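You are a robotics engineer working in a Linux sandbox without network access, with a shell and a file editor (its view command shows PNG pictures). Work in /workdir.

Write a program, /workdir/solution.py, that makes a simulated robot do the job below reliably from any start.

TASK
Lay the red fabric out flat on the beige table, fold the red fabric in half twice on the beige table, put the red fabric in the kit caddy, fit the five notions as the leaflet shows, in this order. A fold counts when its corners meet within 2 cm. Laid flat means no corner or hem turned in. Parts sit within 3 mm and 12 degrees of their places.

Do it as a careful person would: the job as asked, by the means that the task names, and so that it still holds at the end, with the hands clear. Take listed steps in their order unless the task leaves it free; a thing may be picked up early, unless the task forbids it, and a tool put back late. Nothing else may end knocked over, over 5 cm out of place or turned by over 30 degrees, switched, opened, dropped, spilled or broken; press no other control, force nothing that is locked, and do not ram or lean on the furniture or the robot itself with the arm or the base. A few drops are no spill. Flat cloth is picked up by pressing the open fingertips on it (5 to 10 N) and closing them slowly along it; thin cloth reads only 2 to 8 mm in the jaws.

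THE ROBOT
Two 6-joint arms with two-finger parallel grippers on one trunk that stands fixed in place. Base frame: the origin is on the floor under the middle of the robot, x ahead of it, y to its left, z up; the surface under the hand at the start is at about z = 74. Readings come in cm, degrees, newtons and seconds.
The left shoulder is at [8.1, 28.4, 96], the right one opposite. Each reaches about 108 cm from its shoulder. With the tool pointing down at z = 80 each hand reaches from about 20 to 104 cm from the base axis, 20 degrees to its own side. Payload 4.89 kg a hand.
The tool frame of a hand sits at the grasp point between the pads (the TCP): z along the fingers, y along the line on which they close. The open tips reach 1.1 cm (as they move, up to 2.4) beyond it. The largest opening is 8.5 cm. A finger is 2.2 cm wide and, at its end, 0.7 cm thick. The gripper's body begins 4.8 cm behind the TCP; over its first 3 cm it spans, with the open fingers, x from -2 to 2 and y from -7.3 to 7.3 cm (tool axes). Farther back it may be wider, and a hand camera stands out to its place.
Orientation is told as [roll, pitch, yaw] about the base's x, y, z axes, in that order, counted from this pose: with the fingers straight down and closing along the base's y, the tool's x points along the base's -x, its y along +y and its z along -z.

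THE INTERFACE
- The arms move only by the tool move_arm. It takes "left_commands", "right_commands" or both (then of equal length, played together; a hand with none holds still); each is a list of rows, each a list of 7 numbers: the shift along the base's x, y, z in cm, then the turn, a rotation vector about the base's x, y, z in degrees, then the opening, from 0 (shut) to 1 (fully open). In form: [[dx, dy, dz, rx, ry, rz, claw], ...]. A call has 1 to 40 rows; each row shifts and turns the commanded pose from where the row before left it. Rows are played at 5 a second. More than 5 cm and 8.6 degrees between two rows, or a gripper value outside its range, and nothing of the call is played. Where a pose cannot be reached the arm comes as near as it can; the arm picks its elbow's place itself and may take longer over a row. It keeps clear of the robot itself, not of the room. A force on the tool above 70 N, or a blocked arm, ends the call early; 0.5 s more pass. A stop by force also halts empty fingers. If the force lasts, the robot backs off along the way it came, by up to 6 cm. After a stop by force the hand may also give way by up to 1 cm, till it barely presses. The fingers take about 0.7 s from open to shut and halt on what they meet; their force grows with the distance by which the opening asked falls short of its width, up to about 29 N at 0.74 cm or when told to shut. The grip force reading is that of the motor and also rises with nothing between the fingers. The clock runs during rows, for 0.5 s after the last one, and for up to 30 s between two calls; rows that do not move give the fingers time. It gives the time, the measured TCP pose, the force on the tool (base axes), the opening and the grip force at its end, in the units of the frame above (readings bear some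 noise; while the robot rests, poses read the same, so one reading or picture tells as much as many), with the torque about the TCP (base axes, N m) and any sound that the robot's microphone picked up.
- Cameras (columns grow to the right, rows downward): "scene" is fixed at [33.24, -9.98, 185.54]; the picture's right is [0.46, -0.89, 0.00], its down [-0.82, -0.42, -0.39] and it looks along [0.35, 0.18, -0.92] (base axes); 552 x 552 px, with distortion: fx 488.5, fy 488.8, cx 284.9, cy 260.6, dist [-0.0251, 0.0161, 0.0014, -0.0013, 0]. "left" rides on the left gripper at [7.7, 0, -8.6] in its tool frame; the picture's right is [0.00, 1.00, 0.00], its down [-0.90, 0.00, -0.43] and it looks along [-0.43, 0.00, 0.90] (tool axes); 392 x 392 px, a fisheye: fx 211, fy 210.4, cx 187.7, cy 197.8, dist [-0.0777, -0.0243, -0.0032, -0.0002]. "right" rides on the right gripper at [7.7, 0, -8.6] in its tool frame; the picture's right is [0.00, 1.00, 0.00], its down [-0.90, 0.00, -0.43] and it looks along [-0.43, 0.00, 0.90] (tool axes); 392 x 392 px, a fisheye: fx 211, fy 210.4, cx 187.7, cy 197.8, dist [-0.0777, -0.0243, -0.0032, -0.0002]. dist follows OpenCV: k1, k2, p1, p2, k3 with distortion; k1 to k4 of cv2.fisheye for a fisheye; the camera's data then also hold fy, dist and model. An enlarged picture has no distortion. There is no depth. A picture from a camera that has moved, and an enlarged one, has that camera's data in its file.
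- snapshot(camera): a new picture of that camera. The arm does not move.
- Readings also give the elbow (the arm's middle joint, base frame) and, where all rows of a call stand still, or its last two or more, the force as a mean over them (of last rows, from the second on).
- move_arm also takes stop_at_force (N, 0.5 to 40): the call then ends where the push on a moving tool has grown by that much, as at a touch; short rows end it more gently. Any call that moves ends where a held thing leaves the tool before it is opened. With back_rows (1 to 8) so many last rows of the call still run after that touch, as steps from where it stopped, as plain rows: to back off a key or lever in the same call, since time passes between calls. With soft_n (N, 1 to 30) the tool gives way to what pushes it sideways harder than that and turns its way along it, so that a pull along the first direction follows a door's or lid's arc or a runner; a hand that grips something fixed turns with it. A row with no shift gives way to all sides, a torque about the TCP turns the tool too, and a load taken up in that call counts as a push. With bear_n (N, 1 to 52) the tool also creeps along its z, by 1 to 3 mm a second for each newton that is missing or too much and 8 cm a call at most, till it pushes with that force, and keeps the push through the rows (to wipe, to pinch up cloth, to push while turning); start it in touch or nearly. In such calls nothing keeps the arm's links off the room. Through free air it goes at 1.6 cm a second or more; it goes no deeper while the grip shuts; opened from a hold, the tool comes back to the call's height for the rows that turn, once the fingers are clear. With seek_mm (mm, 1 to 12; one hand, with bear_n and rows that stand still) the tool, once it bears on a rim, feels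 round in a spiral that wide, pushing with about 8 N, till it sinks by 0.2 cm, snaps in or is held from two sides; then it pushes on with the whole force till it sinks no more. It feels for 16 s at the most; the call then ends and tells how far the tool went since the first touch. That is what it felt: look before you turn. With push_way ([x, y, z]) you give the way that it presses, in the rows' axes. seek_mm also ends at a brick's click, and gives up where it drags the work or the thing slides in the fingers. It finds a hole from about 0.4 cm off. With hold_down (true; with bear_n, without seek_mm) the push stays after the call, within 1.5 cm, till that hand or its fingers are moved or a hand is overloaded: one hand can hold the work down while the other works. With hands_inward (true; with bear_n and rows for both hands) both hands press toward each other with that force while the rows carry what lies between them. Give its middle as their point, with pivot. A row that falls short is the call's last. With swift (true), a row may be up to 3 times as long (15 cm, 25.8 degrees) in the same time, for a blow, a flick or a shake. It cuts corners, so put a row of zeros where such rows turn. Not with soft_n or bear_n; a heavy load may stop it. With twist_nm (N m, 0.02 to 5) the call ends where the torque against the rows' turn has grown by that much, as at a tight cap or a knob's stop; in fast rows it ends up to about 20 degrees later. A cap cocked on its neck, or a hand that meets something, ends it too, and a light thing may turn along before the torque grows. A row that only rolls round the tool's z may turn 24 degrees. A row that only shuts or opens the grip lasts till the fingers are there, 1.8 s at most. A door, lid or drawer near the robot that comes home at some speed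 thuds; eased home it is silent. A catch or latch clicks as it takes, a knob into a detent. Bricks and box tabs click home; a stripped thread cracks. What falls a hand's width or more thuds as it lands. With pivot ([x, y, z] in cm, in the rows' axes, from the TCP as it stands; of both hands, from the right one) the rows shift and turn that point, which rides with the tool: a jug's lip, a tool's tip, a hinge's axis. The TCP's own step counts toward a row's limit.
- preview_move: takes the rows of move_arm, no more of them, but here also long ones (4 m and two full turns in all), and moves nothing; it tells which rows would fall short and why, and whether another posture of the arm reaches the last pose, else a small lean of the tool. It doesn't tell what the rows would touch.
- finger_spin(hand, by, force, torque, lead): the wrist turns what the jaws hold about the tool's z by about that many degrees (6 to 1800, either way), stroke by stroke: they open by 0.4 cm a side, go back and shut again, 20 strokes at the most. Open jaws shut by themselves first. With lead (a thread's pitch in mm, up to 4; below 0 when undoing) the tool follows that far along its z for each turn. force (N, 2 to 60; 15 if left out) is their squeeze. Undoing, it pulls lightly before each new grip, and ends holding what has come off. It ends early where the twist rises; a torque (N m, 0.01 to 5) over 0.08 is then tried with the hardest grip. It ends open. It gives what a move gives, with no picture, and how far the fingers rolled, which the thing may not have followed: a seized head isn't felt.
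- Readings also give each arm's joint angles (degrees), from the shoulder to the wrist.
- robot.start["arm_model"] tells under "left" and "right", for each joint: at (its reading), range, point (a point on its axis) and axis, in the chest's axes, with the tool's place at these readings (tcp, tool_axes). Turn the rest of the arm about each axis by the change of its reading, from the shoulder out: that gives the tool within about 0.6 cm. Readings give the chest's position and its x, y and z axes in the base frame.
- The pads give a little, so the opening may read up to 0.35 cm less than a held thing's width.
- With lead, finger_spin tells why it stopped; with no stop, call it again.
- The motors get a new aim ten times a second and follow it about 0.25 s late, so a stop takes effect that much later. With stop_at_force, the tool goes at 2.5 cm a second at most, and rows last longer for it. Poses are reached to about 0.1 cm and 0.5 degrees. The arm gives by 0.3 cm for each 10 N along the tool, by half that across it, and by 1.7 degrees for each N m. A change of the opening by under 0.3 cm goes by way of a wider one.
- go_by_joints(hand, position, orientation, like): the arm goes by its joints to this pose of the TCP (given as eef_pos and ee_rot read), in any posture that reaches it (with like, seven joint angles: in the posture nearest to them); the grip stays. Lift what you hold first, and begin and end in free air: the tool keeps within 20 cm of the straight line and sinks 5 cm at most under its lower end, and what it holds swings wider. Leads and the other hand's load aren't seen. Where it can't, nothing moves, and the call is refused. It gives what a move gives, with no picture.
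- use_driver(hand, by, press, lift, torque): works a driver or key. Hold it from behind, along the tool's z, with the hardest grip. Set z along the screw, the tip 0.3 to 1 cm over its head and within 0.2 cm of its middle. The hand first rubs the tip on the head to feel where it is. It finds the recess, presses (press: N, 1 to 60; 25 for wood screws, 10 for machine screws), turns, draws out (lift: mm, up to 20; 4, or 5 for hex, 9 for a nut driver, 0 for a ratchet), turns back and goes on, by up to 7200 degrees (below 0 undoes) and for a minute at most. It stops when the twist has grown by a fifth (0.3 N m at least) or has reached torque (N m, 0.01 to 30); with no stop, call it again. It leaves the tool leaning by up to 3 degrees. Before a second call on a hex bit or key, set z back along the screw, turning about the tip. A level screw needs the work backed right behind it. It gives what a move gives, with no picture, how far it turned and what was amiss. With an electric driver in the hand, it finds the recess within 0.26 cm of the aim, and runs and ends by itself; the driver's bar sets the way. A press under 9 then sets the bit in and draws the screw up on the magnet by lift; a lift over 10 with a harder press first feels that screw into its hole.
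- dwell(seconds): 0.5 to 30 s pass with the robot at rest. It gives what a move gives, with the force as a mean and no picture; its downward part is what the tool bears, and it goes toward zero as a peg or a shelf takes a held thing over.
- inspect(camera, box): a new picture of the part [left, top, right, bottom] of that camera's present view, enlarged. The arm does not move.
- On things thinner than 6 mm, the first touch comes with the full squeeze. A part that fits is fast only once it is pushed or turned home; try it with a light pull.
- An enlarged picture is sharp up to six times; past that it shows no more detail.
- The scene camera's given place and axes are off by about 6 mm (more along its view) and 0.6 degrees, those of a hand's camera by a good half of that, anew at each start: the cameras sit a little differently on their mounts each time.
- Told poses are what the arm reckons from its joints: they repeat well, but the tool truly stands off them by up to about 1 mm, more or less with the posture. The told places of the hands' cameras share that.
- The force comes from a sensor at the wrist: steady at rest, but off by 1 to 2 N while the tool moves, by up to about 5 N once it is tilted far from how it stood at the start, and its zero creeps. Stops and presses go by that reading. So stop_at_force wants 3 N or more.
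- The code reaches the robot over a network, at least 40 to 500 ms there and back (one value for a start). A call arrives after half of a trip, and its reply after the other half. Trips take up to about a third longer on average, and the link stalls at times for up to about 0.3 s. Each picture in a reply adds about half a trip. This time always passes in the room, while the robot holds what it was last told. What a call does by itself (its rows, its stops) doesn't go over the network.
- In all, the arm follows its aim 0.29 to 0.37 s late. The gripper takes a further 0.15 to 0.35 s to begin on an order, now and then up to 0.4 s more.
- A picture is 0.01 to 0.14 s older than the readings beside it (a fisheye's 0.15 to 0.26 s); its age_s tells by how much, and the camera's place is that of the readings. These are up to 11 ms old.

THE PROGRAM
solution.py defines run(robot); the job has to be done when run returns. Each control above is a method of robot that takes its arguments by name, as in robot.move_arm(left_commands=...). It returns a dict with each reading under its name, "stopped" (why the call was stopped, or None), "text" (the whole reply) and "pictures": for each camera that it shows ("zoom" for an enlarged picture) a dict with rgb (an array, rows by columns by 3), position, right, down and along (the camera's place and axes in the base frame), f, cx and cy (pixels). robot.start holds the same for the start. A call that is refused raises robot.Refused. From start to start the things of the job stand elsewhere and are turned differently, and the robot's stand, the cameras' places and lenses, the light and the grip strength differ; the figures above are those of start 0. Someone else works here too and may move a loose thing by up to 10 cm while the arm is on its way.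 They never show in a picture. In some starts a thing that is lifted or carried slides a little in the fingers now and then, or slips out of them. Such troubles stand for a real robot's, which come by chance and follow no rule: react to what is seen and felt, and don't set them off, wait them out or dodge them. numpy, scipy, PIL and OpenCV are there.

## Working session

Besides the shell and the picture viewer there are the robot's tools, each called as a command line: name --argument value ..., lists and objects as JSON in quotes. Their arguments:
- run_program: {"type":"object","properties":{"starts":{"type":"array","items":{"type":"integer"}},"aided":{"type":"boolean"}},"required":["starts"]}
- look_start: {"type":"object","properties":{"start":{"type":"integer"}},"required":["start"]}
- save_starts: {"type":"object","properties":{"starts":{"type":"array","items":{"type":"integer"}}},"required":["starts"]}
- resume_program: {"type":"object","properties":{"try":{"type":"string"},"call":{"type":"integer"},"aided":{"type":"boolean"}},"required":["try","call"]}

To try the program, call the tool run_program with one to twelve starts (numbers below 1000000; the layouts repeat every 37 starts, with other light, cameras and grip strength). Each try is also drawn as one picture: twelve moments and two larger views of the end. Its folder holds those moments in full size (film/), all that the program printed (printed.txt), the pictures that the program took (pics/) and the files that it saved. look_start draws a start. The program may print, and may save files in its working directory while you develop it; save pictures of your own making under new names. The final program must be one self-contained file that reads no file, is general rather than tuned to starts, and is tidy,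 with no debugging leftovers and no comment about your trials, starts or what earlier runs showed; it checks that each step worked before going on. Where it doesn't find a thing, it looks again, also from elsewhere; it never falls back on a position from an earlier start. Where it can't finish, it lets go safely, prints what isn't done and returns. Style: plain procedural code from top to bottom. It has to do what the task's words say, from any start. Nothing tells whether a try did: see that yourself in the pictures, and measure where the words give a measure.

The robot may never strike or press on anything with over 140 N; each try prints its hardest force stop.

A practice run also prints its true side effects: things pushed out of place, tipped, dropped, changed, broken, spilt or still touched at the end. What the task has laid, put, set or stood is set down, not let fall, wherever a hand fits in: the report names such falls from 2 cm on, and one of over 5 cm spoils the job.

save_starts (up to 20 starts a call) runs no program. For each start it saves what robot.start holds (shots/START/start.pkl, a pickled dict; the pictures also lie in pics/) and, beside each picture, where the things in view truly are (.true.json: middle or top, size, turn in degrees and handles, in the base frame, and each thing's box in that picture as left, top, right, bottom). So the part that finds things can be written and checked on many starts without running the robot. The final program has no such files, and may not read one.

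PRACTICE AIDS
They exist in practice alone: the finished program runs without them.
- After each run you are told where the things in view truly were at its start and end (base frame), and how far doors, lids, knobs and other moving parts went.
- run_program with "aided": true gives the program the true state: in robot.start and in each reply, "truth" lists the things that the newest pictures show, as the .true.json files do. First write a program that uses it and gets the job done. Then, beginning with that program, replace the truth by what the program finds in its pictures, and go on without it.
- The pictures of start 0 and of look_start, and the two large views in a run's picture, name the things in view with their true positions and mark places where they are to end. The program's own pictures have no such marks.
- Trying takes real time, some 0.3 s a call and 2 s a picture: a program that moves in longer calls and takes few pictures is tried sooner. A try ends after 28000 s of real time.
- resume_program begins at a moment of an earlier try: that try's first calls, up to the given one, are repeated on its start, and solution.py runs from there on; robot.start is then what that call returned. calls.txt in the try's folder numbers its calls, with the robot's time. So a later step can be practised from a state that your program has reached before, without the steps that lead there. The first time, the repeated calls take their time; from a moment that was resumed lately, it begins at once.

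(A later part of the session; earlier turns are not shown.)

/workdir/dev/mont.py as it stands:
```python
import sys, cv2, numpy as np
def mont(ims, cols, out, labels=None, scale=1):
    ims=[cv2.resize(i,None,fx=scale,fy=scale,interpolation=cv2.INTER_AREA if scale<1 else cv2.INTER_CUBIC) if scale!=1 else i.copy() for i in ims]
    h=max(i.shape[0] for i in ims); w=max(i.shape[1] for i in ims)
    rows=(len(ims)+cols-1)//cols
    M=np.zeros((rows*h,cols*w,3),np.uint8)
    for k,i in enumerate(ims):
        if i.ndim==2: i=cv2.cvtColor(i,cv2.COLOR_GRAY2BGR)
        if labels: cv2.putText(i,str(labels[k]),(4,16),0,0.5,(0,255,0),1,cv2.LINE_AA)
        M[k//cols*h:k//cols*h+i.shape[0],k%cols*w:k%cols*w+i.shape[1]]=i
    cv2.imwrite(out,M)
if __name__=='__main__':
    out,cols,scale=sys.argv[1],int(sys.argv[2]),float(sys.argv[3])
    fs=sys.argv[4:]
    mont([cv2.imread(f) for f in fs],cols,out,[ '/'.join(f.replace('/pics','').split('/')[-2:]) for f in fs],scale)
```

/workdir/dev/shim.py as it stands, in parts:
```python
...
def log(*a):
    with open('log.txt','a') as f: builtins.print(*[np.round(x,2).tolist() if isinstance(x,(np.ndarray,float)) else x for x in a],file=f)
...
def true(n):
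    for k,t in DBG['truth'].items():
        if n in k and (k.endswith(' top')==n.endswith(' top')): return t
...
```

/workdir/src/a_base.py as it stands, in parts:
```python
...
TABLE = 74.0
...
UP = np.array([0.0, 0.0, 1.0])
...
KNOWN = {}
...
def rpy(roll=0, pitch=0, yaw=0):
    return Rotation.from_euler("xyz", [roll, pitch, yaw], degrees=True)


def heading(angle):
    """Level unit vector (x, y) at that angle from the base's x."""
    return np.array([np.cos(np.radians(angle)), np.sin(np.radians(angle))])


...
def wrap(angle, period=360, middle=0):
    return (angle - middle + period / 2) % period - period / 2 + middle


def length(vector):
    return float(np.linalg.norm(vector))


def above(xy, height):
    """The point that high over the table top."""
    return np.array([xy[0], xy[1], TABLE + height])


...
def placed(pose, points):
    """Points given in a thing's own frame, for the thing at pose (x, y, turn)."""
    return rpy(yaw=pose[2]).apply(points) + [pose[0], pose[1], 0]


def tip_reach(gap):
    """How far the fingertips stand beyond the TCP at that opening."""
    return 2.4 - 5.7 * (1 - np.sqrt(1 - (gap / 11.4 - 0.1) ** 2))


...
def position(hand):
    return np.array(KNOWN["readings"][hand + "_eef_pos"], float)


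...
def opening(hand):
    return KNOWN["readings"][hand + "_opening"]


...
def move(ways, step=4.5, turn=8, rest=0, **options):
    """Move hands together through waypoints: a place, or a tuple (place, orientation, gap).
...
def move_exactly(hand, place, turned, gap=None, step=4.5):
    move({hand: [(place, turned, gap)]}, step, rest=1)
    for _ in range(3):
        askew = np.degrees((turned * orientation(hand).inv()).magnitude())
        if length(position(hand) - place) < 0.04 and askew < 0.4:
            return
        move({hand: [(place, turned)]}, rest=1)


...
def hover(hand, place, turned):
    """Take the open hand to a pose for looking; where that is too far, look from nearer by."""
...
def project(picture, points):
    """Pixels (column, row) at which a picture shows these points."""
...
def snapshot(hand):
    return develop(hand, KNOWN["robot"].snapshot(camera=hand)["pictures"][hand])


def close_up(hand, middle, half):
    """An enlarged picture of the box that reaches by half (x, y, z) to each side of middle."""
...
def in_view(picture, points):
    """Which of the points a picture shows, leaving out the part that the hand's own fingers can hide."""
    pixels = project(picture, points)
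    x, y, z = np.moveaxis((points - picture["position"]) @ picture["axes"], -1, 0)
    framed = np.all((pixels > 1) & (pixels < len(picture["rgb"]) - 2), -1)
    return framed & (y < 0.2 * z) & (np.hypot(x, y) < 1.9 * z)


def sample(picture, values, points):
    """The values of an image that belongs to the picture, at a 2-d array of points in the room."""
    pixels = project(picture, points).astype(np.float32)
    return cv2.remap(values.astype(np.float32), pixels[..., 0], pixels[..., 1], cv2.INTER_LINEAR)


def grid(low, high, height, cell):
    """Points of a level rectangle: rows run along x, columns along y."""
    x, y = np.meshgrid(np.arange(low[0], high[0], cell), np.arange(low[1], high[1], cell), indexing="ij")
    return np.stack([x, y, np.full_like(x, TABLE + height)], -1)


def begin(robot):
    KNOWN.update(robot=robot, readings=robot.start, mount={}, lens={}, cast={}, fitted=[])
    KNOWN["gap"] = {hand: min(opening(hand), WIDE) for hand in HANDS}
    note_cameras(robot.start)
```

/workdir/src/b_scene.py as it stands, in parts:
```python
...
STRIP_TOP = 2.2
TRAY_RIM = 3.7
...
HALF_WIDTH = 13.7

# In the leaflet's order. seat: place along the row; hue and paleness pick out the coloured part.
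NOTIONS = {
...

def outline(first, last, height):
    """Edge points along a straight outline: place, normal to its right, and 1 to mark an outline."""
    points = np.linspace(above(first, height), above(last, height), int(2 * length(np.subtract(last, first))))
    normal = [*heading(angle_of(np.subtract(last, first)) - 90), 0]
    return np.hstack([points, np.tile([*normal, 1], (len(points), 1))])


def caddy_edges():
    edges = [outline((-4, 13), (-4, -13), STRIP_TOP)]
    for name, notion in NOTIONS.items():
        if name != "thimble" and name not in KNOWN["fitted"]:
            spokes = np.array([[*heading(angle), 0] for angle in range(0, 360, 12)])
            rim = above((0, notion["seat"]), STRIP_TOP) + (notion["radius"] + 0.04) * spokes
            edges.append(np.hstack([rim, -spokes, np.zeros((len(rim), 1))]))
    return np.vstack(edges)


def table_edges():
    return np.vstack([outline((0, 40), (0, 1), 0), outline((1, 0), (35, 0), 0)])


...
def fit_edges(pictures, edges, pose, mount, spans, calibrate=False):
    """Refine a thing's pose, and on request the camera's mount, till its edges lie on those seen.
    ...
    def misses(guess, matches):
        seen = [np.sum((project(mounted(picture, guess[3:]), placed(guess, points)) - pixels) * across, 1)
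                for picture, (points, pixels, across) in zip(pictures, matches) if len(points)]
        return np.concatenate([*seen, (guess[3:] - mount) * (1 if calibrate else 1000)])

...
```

```bash
cd /workdir && python3 - <<'E'
s=open('src/b_scene.py').read()
a=s.index("# In the leaflet's order"); b=s.index('def outline')
s=s[:a]+'''# In the leaflet's order. seat: place along the row; tint: hue, hue range and least saturation of the
# part that gives it away; mark: height of that part; area: how large it shows; grip: height of the tips.
NOTIONS = {
    "tape measure": dict(seat=2.7, radius=2.5, height=2.2, tint=(52, 12, 0.4), mark=2.0, area=(14, 30), grip=1.15),
    "pincushion": dict(seat=9.8, radius=2.4, height=4.1, tint=(125, 40, 0.18), mark=4.0, area=(0.3, 2), grip=1.2),
    "chalk liner": dict(seat=-7.1, radius=0.75, height=6.0, tint=(217, 20, 0.3), mark=2.0, area=(0.8, 9), grip=2.6),
    "glue pen": dict(seat=-3.0, radius=1.0, height=7.2, tint=(272, 28, 0.2), mark=2.3, area=(1.5, 14), grip=3.4),
    "thimble": dict(seat=-11.0, radius=1.0, height=2.3, tint=(45, 10, 0.5), mark=1.0, area=(1.5, 7), grip=0.45),
}
WOOD = (35, 10, 0.2)


'''+s[b:]
s=s.replace('''    edges = [outline((-4, 13), (-4, -13), STRIP_TOP)]
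''','''    edges = [outline((-4, 13), (-4, -13), STRIP_TOP),
             outline((-3.5, -HALF_WIDTH), (3, -HALF_WIDTH), STRIP_TOP),
             outline((3, HALF_WIDTH), (-3.5, HALF_WIDTH), STRIP_TOP)]
''')
s=s.replace("np.concatenate([*seen, (guess[3:] - mount)","np.concatenate([*seen, guess[:3] - pose, (guess[3:] - mount)").replace("[:-6]","[:-9]")
s+='''
def tinted(colour, tint):
    """Which pixels have that tint."""
    hue, saturation, value = cv2.split(cv2.cvtColor(cv2.GaussianBlur(colour, (0, 0), 1), cv2.COLOR_RGB2HSV))
    return (abs(wrap(hue - tint[0])) < tint[1]) & (saturation > tint[2]) & (saturation * value > 10)


def largest_patch(mask):
    labels, count = ndimage.label(mask)
    return labels == 1 + np.argmax(np.bincount(labels.ravel())[1:]) if count else mask


def spot_caddy(picture):
    """The caddy's rough pose from the largest patch of wood, or None."""
    points = grid((30, -30), (125, 95), STRIP_TOP + 0.5, 0.25)
    wood = ndimage.binary_fill_holes(tinted(sample(picture, picture["colour"], points), WOOD))
    patch = points[largest_patch(ndimage.binary_opening(wood, np.ones((17, 17))))]
    if len(patch) < 300 / 0.25 ** 2:
        return None
    turn = wrap(cv2.minAreaRect(patch[:, :2].astype(np.float32))[2], 90)
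    low, high = np.percentile(rpy(yaw=-turn).apply(patch), (2, 98), axis=0)
    if abs(high[1] - low[1] - 1.92 * HALF_WIDTH) > 2.5:
        return None
    return np.array([*rpy(yaw=turn).apply([low[0] + 3.5, (low[1] + high[1]) / 2, 0])[:2], turn])


def find_caddy(calibrate=False):
    """Find the caddy with the left camera; on request, look from more sides to learn the camera's mount."""
    views = [(0, -4, 12, 90), (0, 11, 12, 90)]
    if calibrate:
        views += [(2, 10, 22, 90), (7, 0, 22, 0), (2, -8, 22, -90), (0, -11, 12, -90), (0, 4, 12, -90)]
    for lookout in ((66, 32), (78, 30), (58, 45), (62, 15)):
        hover("left", above(lookout, 30), rpy())
        pose = spot_caddy(snapshot("left"))
        if pose is None:
            continue
        pictures = []
        for x, y, height, yaw in views:
            hover("left", placed(pose, above((x, y), height)), rpy(yaw=pose[2] + yaw))
            middle, half = ((0, 6.5 * np.sign(y)), 7.5) if height < 15 else ((0, 0), 12)
            pictures.append(close_up("left", placed(pose, above(middle, STRIP_TOP)), (4, half, 0)))
        pose, mount, share = fit_edges(pictures, caddy_edges(), pose, KNOWN["mount"]["left"],
                                       (1.4, 1.0, 0.6, 0.3, 0.2), calibrate)
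        if share > 0.55:
            KNOWN["caddy"], KNOWN["mount"]["left"] = pose, mount
            return
    raise RuntimeError("the caddy wasn't found")


def spot_table_corner(picture):
    """Rough place of the table's front right corner: where the picture first turns bright for good."""
    points = grid(picture["position"][:2] - (40, 45), picture["position"][:2] + (25, 15), 0, 0.25)
    light = np.log(sample(picture, picture["colour"][..., 0], points) + 10)
    corner = []
    for axis in (0, 1):
        rise = ndimage.gaussian_filter1d(light, 1.5, axis, order=1) * in_view(picture, points)
        corner.append(points[0, 0, axis] + 0.25 * np.argmax(np.clip(rise, -0.05, 0.05).sum(1 - axis)))
    return np.array([*corner, 0])


def find_table():
    """Find the table's front and right edges, and learn the right camera's mount from them."""
    views = [((18, 12), 24, 0), ((12, 18), 22, 80), ((8, 14), 12, 80), ((8, 2), 22, -90), ((2, 4), 12, -150)]
    for lookout in ((70, -30), (80, -20), (58, -45)):
        hover("right", above(lookout, 30), rpy())
        pose = spot_table_corner(snapshot("right"))
        pictures = []
        for offset, height, yaw in views:
            hover("right", above(pose[:2] + offset, height), rpy(yaw=yaw))
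            pictures.append(snapshot("right"))
        pose, mount, share = fit_edges(pictures, table_edges(), pose, np.zeros(6), (2, 1.2, 0.6, 0.3), True)
        if share > 0.7:
            KNOWN["table"], KNOWN["mount"]["right"] = pose[:2], mount
            return
    raise RuntimeError("the table's corner wasn't found")

'''
open('src/b_scene.py','w').write(s)
E
cat > src/c_notions.py <<'E'

# ---------------------------------------------------------------- finding the notions

def hidden_by_others(picture, name):
    """The pixels that show the caddy, or the tape measure, whose yellow is much like brass."""
    box = [above((x, y), z) for x in (-4.1, 25.1) for y in (-13.8, 13.8) for z in (0.3, STRIP_TOP)]
    rim = [above((x, y), TRAY_RIM) for x in (4, 25.1) for y in (-13.8, 13.8)]
    shapes = [placed(KNOWN["caddy"], box + rim)]
    if "tape measure" in KNOWN["places"]:
        middle = KNOWN["places"]["tape measure"]
        shapes.append([above(middle + 2.9 * heading(angle), z) for angle in range(0, 360, 30) for z in (0, 2.4)])
    hidden = np.zeros(picture["rgb"].shape[:2], np.uint8)
    for shape in shapes if name == "thimble" else ():
        cv2.fillConvexPoly(hidden, cv2.convexHull(project(picture, shape).clip(-9999, 9999).astype(np.int32)), 1)
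    return hidden


def tint_map(picture, name, points):
    shown = tinted(sample(picture, picture["colour"], points), NOTIONS[name]["tint"])
    return shown & (sample(picture, hidden_by_others(picture, name), points) < 0.5)


def survey_notions(shift=0):
    """Rough places of the loose notions: where most views agree on each one's tint."""
    caddy = KNOWN["caddy"][:2]
    pictures = []
    for offset in ((-2, -25), (10, -18), (-2, -6), (-2, 8), (12, 20), (-2, 28)):
        hover("left", above(caddy + offset + (shift, 0), 18), rpy())
        pictures.append(snapshot("left"))
    for name, notion in NOTIONS.items():
        if name in KNOWN["fitted"]:
            continue
        votes = 0
        for height in (notion["mark"], notion["mark"] / 2 + 0.5):
            points = grid((KNOWN["table"][0], caddy[1] - 60), caddy + (26, 50), height, 0.2)
            votes += sum(tint_map(picture, name, points) & in_view(picture, points) for picture in pictures)
        votes = ndimage.gaussian_filter(votes.astype(float), np.sqrt(notion["area"][1]))
        if votes.max() > 0.8:
            KNOWN["places"][name] = points.reshape(-1, 3)[votes.argmax(), :2]


def tinted_outline(picture, name, near):
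    """Outline, on the plane of its mark, of the patch that has the notion's tint and size; or None."""
    points = grid(near - 14, near + 14, NOTIONS[name]["mark"], 0.05)
    shown = tint_map(picture, name, points) & (points[..., 0] > KNOWN["table"][0] - 2)
    shown = cv2.morphologyEx(shown.astype(np.uint8), cv2.MORPH_OPEN, np.ones((3, 3)))
    shown = cv2.morphologyEx(shown, cv2.MORPH_CLOSE, np.ones((9, 9)))
    contours, _ = cv2.findContours(shown, cv2.RETR_EXTERNAL, cv2.CHAIN_APPROX_SIMPLE)
    hulls = [(points[0, 0, :2] + 0.05 * cv2.convexHull(contour)[:, 0, ::-1]).astype(np.float32)
             for contour in contours]
    least, most = NOTIONS[name]["area"]
    hulls = [hull for hull in hulls if least < cv2.contourArea(hull) < most]
    return min(hulls, key=lambda hull: length(middle_of(hull) - near), default=None)


def middle_of(polygon):
    moments = cv2.moments(polygon)
    return np.array([moments["m10"], moments["m01"]]) / moments["m00"]


def sight_notion(name):
    """Look at a notion from two sides. Gives the middle of its tinted part, a picture and its outline."""
    near, rays = KNOWN["places"][name], []
    for side in (-6, 6):
        hover("left", above(near + (0, side), 11), rpy())
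        picture = close_up("left", above(near, 2.5), (4, 4, 3))
        hull = tinted_outline(picture, name, near)
        if hull is None or length(middle_of(hull) - near) > 2:
            hull = tinted_outline(snapshot("left"), name, near)
            if hull is None:
                del KNOWN["places"][name]
            else:
                KNOWN["places"][name] = middle_of(hull)
            return None
        way = above(middle_of(hull), NOTIONS[name]["mark"]) - picture["position"]
        rays.append((np.eye(3) - np.outer(way, way) / (way @ way), picture["position"]))
    middle = np.linalg.solve(sum(across for across, _ in rays), sum(across @ eye for across, eye in rays))
    KNOWN["places"][name] = middle[:2]
    return middle, picture, hull


def find_notion(name):
    for attempt in range(6):
        if name not in KNOWN["places"]:
            survey_notions(shift=2 * attempt)
        sighting = name in KNOWN["places"] and sight_notion(name)
        if sighting:
            return sighting
    raise RuntimeError(f"the {name} wasn't found")


def on_mat(picture, place, radius):
    """How much of the ground around a place is the dark mat, from 0 to 1."""
    ring = np.array([[above(place + radius * heading(angle), 0.3) for angle in range(0, 360, 10)]])
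    colour = sample(picture, picture["colour"], ring)[0]
    ground = colour[colour.min(1) > 0.72 * colour.max(1)]
    return np.mean((ground[:, 2] > 1.06 * ground[:, 0]) & (ground.max(1) < 120)) if len(ground) else 0.5


# ---------------------------------------------------------------- handling the notions

def obstacles(name):
    """Rows of x, y, radius and height for all that stands near the notions, but for this one."""
    found = [[*place, NOTIONS[other]["radius"], NOTIONS[other]["height"] + (1.2 if other in KNOWN["fitted"] else 0.3)]
             for other, place in KNOWN["places"].items() if other != name]
    for x in np.arange(-3, 24.1, 1.5):
        for y in np.linspace(1 - HALF_WIDTH, HALF_WIDTH - 1, 18):
            found.append([*placed(KNOWN["caddy"], [x, y, 0])[:2], 1.1, STRIP_TOP if x < 4 else TRAY_RIM])
    found.append([*seat_of("thimble"), 0.8, TRAY_RIM])
    return np.array(found)


def seat_of(name):
    return placed(KNOWN["caddy"], [0, NOTIONS[name]["seat"], 0])[:2]


def finger_room(things, place, tip, yaw, gap, slant=0.0):
    """Least distance from the things to the fingers, whose upper ends lean by slant toward yaw."""
    along, across = (things[:, :2] - place) @ heading(yaw), (things[:, :2] - place) @ heading(yaw + 90)
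    rise = things[:, 3] + 0.3 - tip
    half_width = np.where(rise > 3.5, 1.9, 1.15)
    outer = gap / 2 + 0.8 + 0.17 * rise + 0.7 * np.maximum(rise - 3.7, 0)
    beside = np.maximum(np.maximum(-along, along - slant * rise) - half_width, 0)
    room = np.hypot(beside, np.maximum(abs(across) - outer, 0)) - things[:, 2]
    return np.min(room[rise > 0], initial=9)


def grip_notion(name, place, turned, gap):
    """Come down over a notion and close on it. Tells whether the jaws hold something of its width."""
    move({"left": [(above(place, 11), turned, gap), place + 2.5 * UP]}, rest=1)
    if move({"left": [place + 0.3 * UP]}, step=0.5, stop_at_force=5):
        move({"left": [above(place, 11)]})
        return False
    move_exactly("left", place, turned)
    move({"left": [(None, None, gap - 0.6), (None, None, gap - 1.2), (None, None, 0)]}, rest=2)
    if holds(name):
        return True
    let_go(gap)
    return False


def holds(name):
    return -0.8 < opening("left") - 2 * NOTIONS[name]["radius"] < 0.25


def let_go(gap):
    move({"left": [(None, None, gap)]}, rest=2)
    move({"left": [position("left") + 3 * UP]}, step=0.8)
    move({"left": [above(position("left"), 12)]})


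def pick_notion(name, place, ground):
    """Pick a standing notion up, closing from where there is most room. Gives the TCP's height over its foot."""
    notion, things = NOTIONS[name], obstacles(name)
    gap, tip = 2 * notion["radius"] + 1.2, ground + notion["grip"]
    yaw = max(range(-45, 135, 15),
              key=lambda yaw: min(finger_room(things, place, tip, yaw, gap), 0.8) - abs(yaw - 90) / 1000)
    hang = notion["grip"] + tip_reach(2 * notion["radius"])
    return hang if grip_notion(name, above(place, ground + hang), rpy(yaw=yaw), gap) else None


def carry(name, hang, goal, height, turned):
    """Carry the held notion till its foot is that high over goal, keeping it as low as the way allows."""
    things, start = obstacles(name), position("left")[:2]
    margin = things[:, 2] + NOTIONS[name]["radius"] + 1 + 0.35 * things[:, 3]

    def route(via):
        stops = np.vstack([np.linspace(first, last, int(length(last - first) / 1.5) + 2)
                           for first, last in ((start, via), (via, goal))])
        close = np.linalg.norm(stops[:, None] - things[:, :2], axis=2) < margin
        return np.column_stack([stops, np.max(close * things[:, 3], axis=1) + 0.8])

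    vias = [(start + goal) / 2 + (x, y) for x in range(-12, 13, 4) for y in range(-12, 13, 6)]
    best = min((route(via) for via in vias if KNOWN["table"][0] + 3 < via[0] < KNOWN["caddy"][0] + 9),
               key=lambda stops: np.sum(1 + np.maximum(stops[:, 2] - 3, 0) ** 2))
    way = [(above(stop, stop[2] + hang), turned) for stop in best]
    move({"left": [way[0][0], *way, above(goal, height + hang)]}, step=2, rest=1)
    return holds(name)


def free_spot(name):
    """The nearest level place for a notion that is out of the fabric's way and clear of all else."""
    things, front, middle = obstacles(name), KNOWN["table"][0], KNOWN["mat"]
    spots = [np.array([front + x, middle + y]) for x in (5, 7, 9) for y in range(-10, 12, 2)]
    spots += [np.array([front + x, middle + y]) for x in range(6, 30, 4) for y in range(20, 42, 4)]
    wanted = NOTIONS[name]["radius"] + np.where(things[:, 2] == 1.1, 1.8, 3)
    roomy = [spot for spot in spots if np.all(np.linalg.norm(things[:, :2] - spot, axis=1) - things[:, 2] > wanted)]
    return min(roomy, key=lambda spot: length(spot - position("left")[:2]))


def set_aside(name, hang, turned):
    """Set the held notion down on a free spot."""
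    spot = free_spot(name)
    if carry(name, hang, spot, 0.8, turned):
        move({"left": [above(spot, hang - 0.6)]}, step=0.15, stop_at_force=3)
    KNOWN["places"][name] = position("left")[:2]
    let_go(2 * NOTIONS[name]["radius"] + 1.2)


def insert(name, hang):
    """Put the held notion into its seat and push it home. Tells whether it went all the way."""
    entry, floor = (TRAY_RIM, STRIP_TOP) if name == "thimble" else (STRIP_TOP, 1.2)
    turned = rpy(yaw=KNOWN["caddy"][2] + 90)
    if not carry(name, hang, seat_of(name), entry + 0.8, turned):
        return False
    move_exactly("left", above(seat_of(name), entry + 0.4 + hang), turned)
    move({"left": [above(position("left"), floor - 1 + hang)]}, step=0.15, stop_at_force=8)
    log('INSERT',name,position('left')[2]-TABLE-hang)
    return True


def fit_notion(name):
    middle, picture, hull = find_notion(name)
    ground = 0.3 * on_mat(picture, middle[:2], NOTIONS[name]["radius"] + 0.5)
    log('FOUND',name,middle-[*true(name)['centre'][:2],74],cv2.contourArea(hull),float(ground),true(name)['foot_top_z'])
    hang = pick_notion(name, middle[:2], ground)
    if hang is None: return
    insert(name, hang)
    let_go(2 * NOTIONS[name]["radius"] + 0.6)
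    KNOWN["places"][name] = seat_of(name)
    KNOWN["fitted"].append(name)
    snapshot('left'); t=true(name); log('FITTED',name,np.array(t['centre'])-[*true('kit caddy')['centre'][:2],74]-[-10.5,NOTIONS[name]['seat'],0],t['foot_top_z'],t['tilt'],true('kit caddy')['centre'],true('kit caddy')['yaw'])

E
sed -i 's/cast={}, fitted=\[\])/cast={}, places={}, fitted=[])/; s/< 0.04 and askew/< 0.07 and askew/' src/a_base.py
cat > dev/e.py <<'E'
def experiment(robot):
    find_caddy(True); log('CADDY',KNOWN['caddy']-[*true('kit caddy')['centre'][:2],0],KNOWN['mount']['left']); KNOWN['mat']=KNOWN['caddy'][1]
    find_table(); log('TABLE',KNOWN['table']-true('kit caddy')['centre'][:2],KNOWN['mount']['right'])
    survey_notions(); log('SURVEY',*[KNOWN['places'].get(n,np.zeros(2))-true(n)['centre'][:2] for n in NOTIONS])
    for n in NOTIONS: fit_notion(n)
    hover('left',placed(KNOWN['caddy'],above((-3,0),22)),rpy()); close_up('left',placed(KNOWN['caddy'],above((0,0),3)),(4,13,2))
E
cat > dev/b.sh <<'E'
cd /workdir; cat src/*.py dev/shim.py dev/e.py > solution.py; python3 -m py_compile solution.py
E
bash dev/b.sh
```

```text
(no output)
```

run_program --starts '[12,16]' --aided true

```text
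start 12: the program ran to its end; ended at 245 s after 147 calls; force stops 0; side effects: none; picture: runs/025_start12/film.png
truly, at the start (base frame, cm): red fabric middle [67.4, -7.9, 76.3], its own corners [[72.6, -13.9, 75.8], [69.8, 4.3, 74.2], [68.0, -12.8, 79.3], [63.4, -22.3, 74.1]], 19% lying open; beige table top [91.5, 27.0, 74.0], turned 90.0 degrees; kit caddy top [80.3, 30.0, 75.1], turned -90.0 degrees; fabric glue pen middle [68.7, 5.3, 77.6], turned 121.0 degrees; round tape measure middle [54.7, 40.6, 75.4], turned -54.0 degrees; brass thimble middle [52.6, 52.9, 75.1], turned -92.0 degrees; pincushion middle [52.6, 28.5, 76.3], turned 12.0 degrees; chalk liner middle [62.9, 9.9, 77.0], turned 21.0 degrees; black class mat middle [71.0, 30.0, 74.1], turned -90.0 degrees; kit caddy middle [76.2, 30.0, 76.0], turned -90.0 degrees
truly, at the end (base frame, cm): red fabric middle [67.4, -7.9, 76.3], its own corners [[72.6, -13.9, 75.8], [69.8, 4.3, 74.2], [68.0, -12.8, 79.3], [63.4, -22.3, 74.1]], 19% lying open; beige table top [91.5, 27.0, 74.0], turned 90.0 degrees; kit caddy top [80.4, 30.0, 75.1], turned -90.0 degrees; fabric glue pen middle [65.8, 26.9, 78.7], turned 121.0 degrees; round tape measure middle [65.8, 32.8, 76.2], turned -55.0 degrees; brass thimble middle [61.8, 53.5, 75.1], turned -114.0 degrees; pincushion middle [65.9, 39.8, 77.1], turned 11.0 degrees; chalk liner middle [65.8, 22.9, 78.1], turned 21.0 degrees; black class mat middle [71.0, 30.0, 74.1], turned -90.0 degrees; kit caddy middle [76.2, 30.0, 76.0], turned -90.0 degrees

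start 16: the program ran to its end; ended at 253 s after 153 calls; force stops 0; side effects: none; picture: runs/025_start16/film.png
truly, at the start (base frame, cm): red fabric middle [83.6, -15.5, 76.2], its own corners [[88.9, -21.0, 76.0], [85.4, -6.0, 74.6], [80.5, -19.4, 79.1], [75.9, -30.0, 74.1]], 20% lying open; beige table top [101.5, 22.0, 74.0], turned 90.0 degrees; kit caddy top [90.3, 25.0, 75.1], turned -90.0 degrees; fabric glue pen middle [68.6, 48.8, 77.6], turned 111.0 degrees; round tape measure middle [65.0, 9.2, 75.3], turned -61.0 degrees; brass thimble middle [65.1, 40.6, 75.3], turned 125.0 degrees; pincushion middle [65.8, 17.9, 76.3], turned -90.0 degrees; chalk liner middle [78.6, -1.6, 77.0], turned -139.0 degrees; black class mat middle [81.0, 25.0, 74.1], turned -90.0 degrees; kit caddy middle [86.2, 25.0, 76.0], turned -90.0 degrees
truly, at the end (base frame, cm): red fabric middle [83.6, -15.5, 76.2], its own corners [[88.9, -21.0, 76.0], [85.4, -6.0, 74.6], [80.5, -19.4, 79.1], [75.9, -30.0, 74.1]], 20% lying open; beige table top [101.5, 22.0, 74.0], turned 90.0 degrees; kit caddy top [90.4, 25.0, 75.1], turned -90.0 degrees; fabric glue pen middle [75.7, 21.9, 78.7], turned 111.0 degrees; round tape measure middle [75.6, 27.6, 76.2], turned -60.0 degrees; brass thimble middle [75.7, 13.9, 77.3], turned 112.0 degrees; pincushion middle [65.1, 20.9, 76.3], turned -105.0 degrees; chalk liner middle [75.7, 17.8, 78.1], turned -139.0 degrees; black class mat middle [81.0, 25.0, 74.1], turned -90.0 degrees; kit caddy middle [86.2, 25.0, 76.0], turned -90.0 degrees
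```

```bash
cd /workdir && for r in runs/025_*; do grep -E -B1 "INSERT" $r/log.txt | grep "#" | cut -c1-130; grep -vE "#|preview" $r/log.txt | cut -c1-200; grep "left the" $r/log.txt; done; python3 dev/mont.py v/a.png 2 1.3 $(for r in runs/025_*; do ls $r/pics/*.png | tail -1; done)
```

```text
  #75 t=103 l16 [65.82, 32.74, 78.32] [0.0, 0.0, 89.7] F[0.4, -0.5, 1.0] o4.93 stopped in row 14 (left hand): the force on the too
  #92 t=137 l17 [65.81, 39.79, 78.36] [0.0, 0.1, 89.9] F[0.3, 0.2, 0.7] o4.72 stopped in row 16 (left hand): the force on the tool
  #110 t=172 l17 [65.8, 22.9, 80.11] [0.1, 0.0, 90.2] F[-0.9, 0.2, 1.3] o1.48 stopped in row 15 (left hand): the force on the tool
  #127 t=210 l17 [65.79, 27.0, 80.84] [-0.2, -0.1, 89.8] F[-0.9, 0.4, 1.3] o1.94 stopped in row 16 (left hand): the force on the t
CADDY [-10.4, 0.01, 0.01] [-0.26, -0.35, -0.43, 0.1, 0.05, -0.1]
TABLE [-27.62, -74.86] [-0.42, -0.35, -1.26, -0.28, 0.23, -0.1]
SURVEY [-0.92, 0.01] [-0.02, 0.11] [0.08, -0.09] [0.08, -0.09] [0.18, -0.09]
FOUND tape measure [0.08, 0.01, 1.92] 23.05 0.29 [74.3, 76.5]
INSERT tape measure 1.11
FITTED tape measure [0.1, 0.1, 2.2] [75.1, 77.3] 0 [76.2, 30.0, 76.0] -90.0
FOUND pincushion [0.12, 0.01, 4.32] 0.85 0.23 [74.3, 78.4]
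INSERT pincushion 1.06
FITTED pincushion [0.1, -0.0, 3.1] [75.1, 79.2] 0 [76.2, 30.0, 76.0] -90.0
FOUND chalk liner [-0.01, 0.03, 2.03] 1.85 0.0 [74.0, 80.0]
INSERT chalk liner 1.11
FITTED chalk liner [0.1, -0.0, 4.1] [75.1, 81.1] 0 [76.2, 30.0, 76.0] -90.0
FOUND glue pen [-0.04, 0.11, 2.4] 3.64 0.0 [74.0, 81.2]
INSERT glue pen 1.06
FITTED glue pen [0.1, -0.1, 4.7] [75.1, 82.3] 0 [76.2, 30.0, 76.0] -90.0
FOUND thimble [0.06, 0.03, 0.9] 3.19 0.0 [74.0, 76.3]
real 248.66
  #71 t=92 l5 [54.76, 40.57, 77.46] [0.1, 0.0, 90.2] F[-0.1, 0.2, 0.2] o4.93 stopped in row 3 (left hand): the held thing left the tool; the commanded pose is now the measured one
  #73 t=102 l16 [75.69, 27.72, 78.36] [0.2, -0.1, 89.9] F[0.5, 0.2, 2.2] o4.97 stopped in row 14 (left hand): the force on the too
  #106 t=164 l17 [75.67, 17.88, 80.08] [0.0, 0.1, 89.8] F[0.3, 0.0, 1.9] o1.48 stopped in row 15 (left hand): the force on the too
  #126 t=203 l17 [75.68, 21.97, 80.92] [-0.1, 0.2, 89.9] F[0.3, 0.3, 1.6] o2.00 stopped in row 15 (left hand): the force on the to
  #146 t=243 l20 [75.67, 13.98, 79.15] [0.1, -0.1, 89.9] F[0.6, 0.2, 2.0] o1.77 stopped in row 17 (left hand): the force on the to
CADDY [-10.57, -0.01, 0.0] [0.08, 0.1, 0.77, 0.19, 0.21, -0.1]
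TABLE [-27.6, -74.9] [0.03, -0.01, -0.21, -0.23, 0.18, -0.25]
SURVEY [0.4, 0.59] [-0.2, -0.11] [-0.2, -0.01] [-0.0, 0.19] [-0.1, -0.21]
FOUND tape measure [-0.02, 0.08, 1.96] 22.26 0.19 [73.9, 76.8]
INSERT tape measure 1.15
FITTED tape measure [0.0, -0.1, 2.2] [75.1, 77.3] 0 [86.2, 25.0, 76.0] -90.0
FOUND pincushion [-0.06, -0.03, 4.34] 0.85 0.29 [74.3, 78.4]
FOUND chalk liner [-0.15, -0.02, 2.2] 1.94 0.0 [74.0, 80.0]
INSERT chalk liner 1.08
FITTED chalk liner [0.0, -0.1, 4.1] [75.1, 81.1] 0 [86.2, 25.0, 76.0] -90.0
FOUND glue pen [-0.12, 0.09, 2.36] 3.89 0.0 [74.0, 81.2]
INSERT glue pen 1.14
FITTED glue pen [0.0, -0.1, 4.7] [75.1, 82.3] 0 [86.2, 25.0, 76.0] -90.0
FOUND thimble [-0.12, -0.11, 1.14] 3.16 0.09 [73.9, 76.8]
INSERT thimble 2.32
FITTED thimble [0.0, -0.1, 3.3] [76.2, 78.5] 0 [86.2, 25.0, 76.0] -90.0
real 257.28
```

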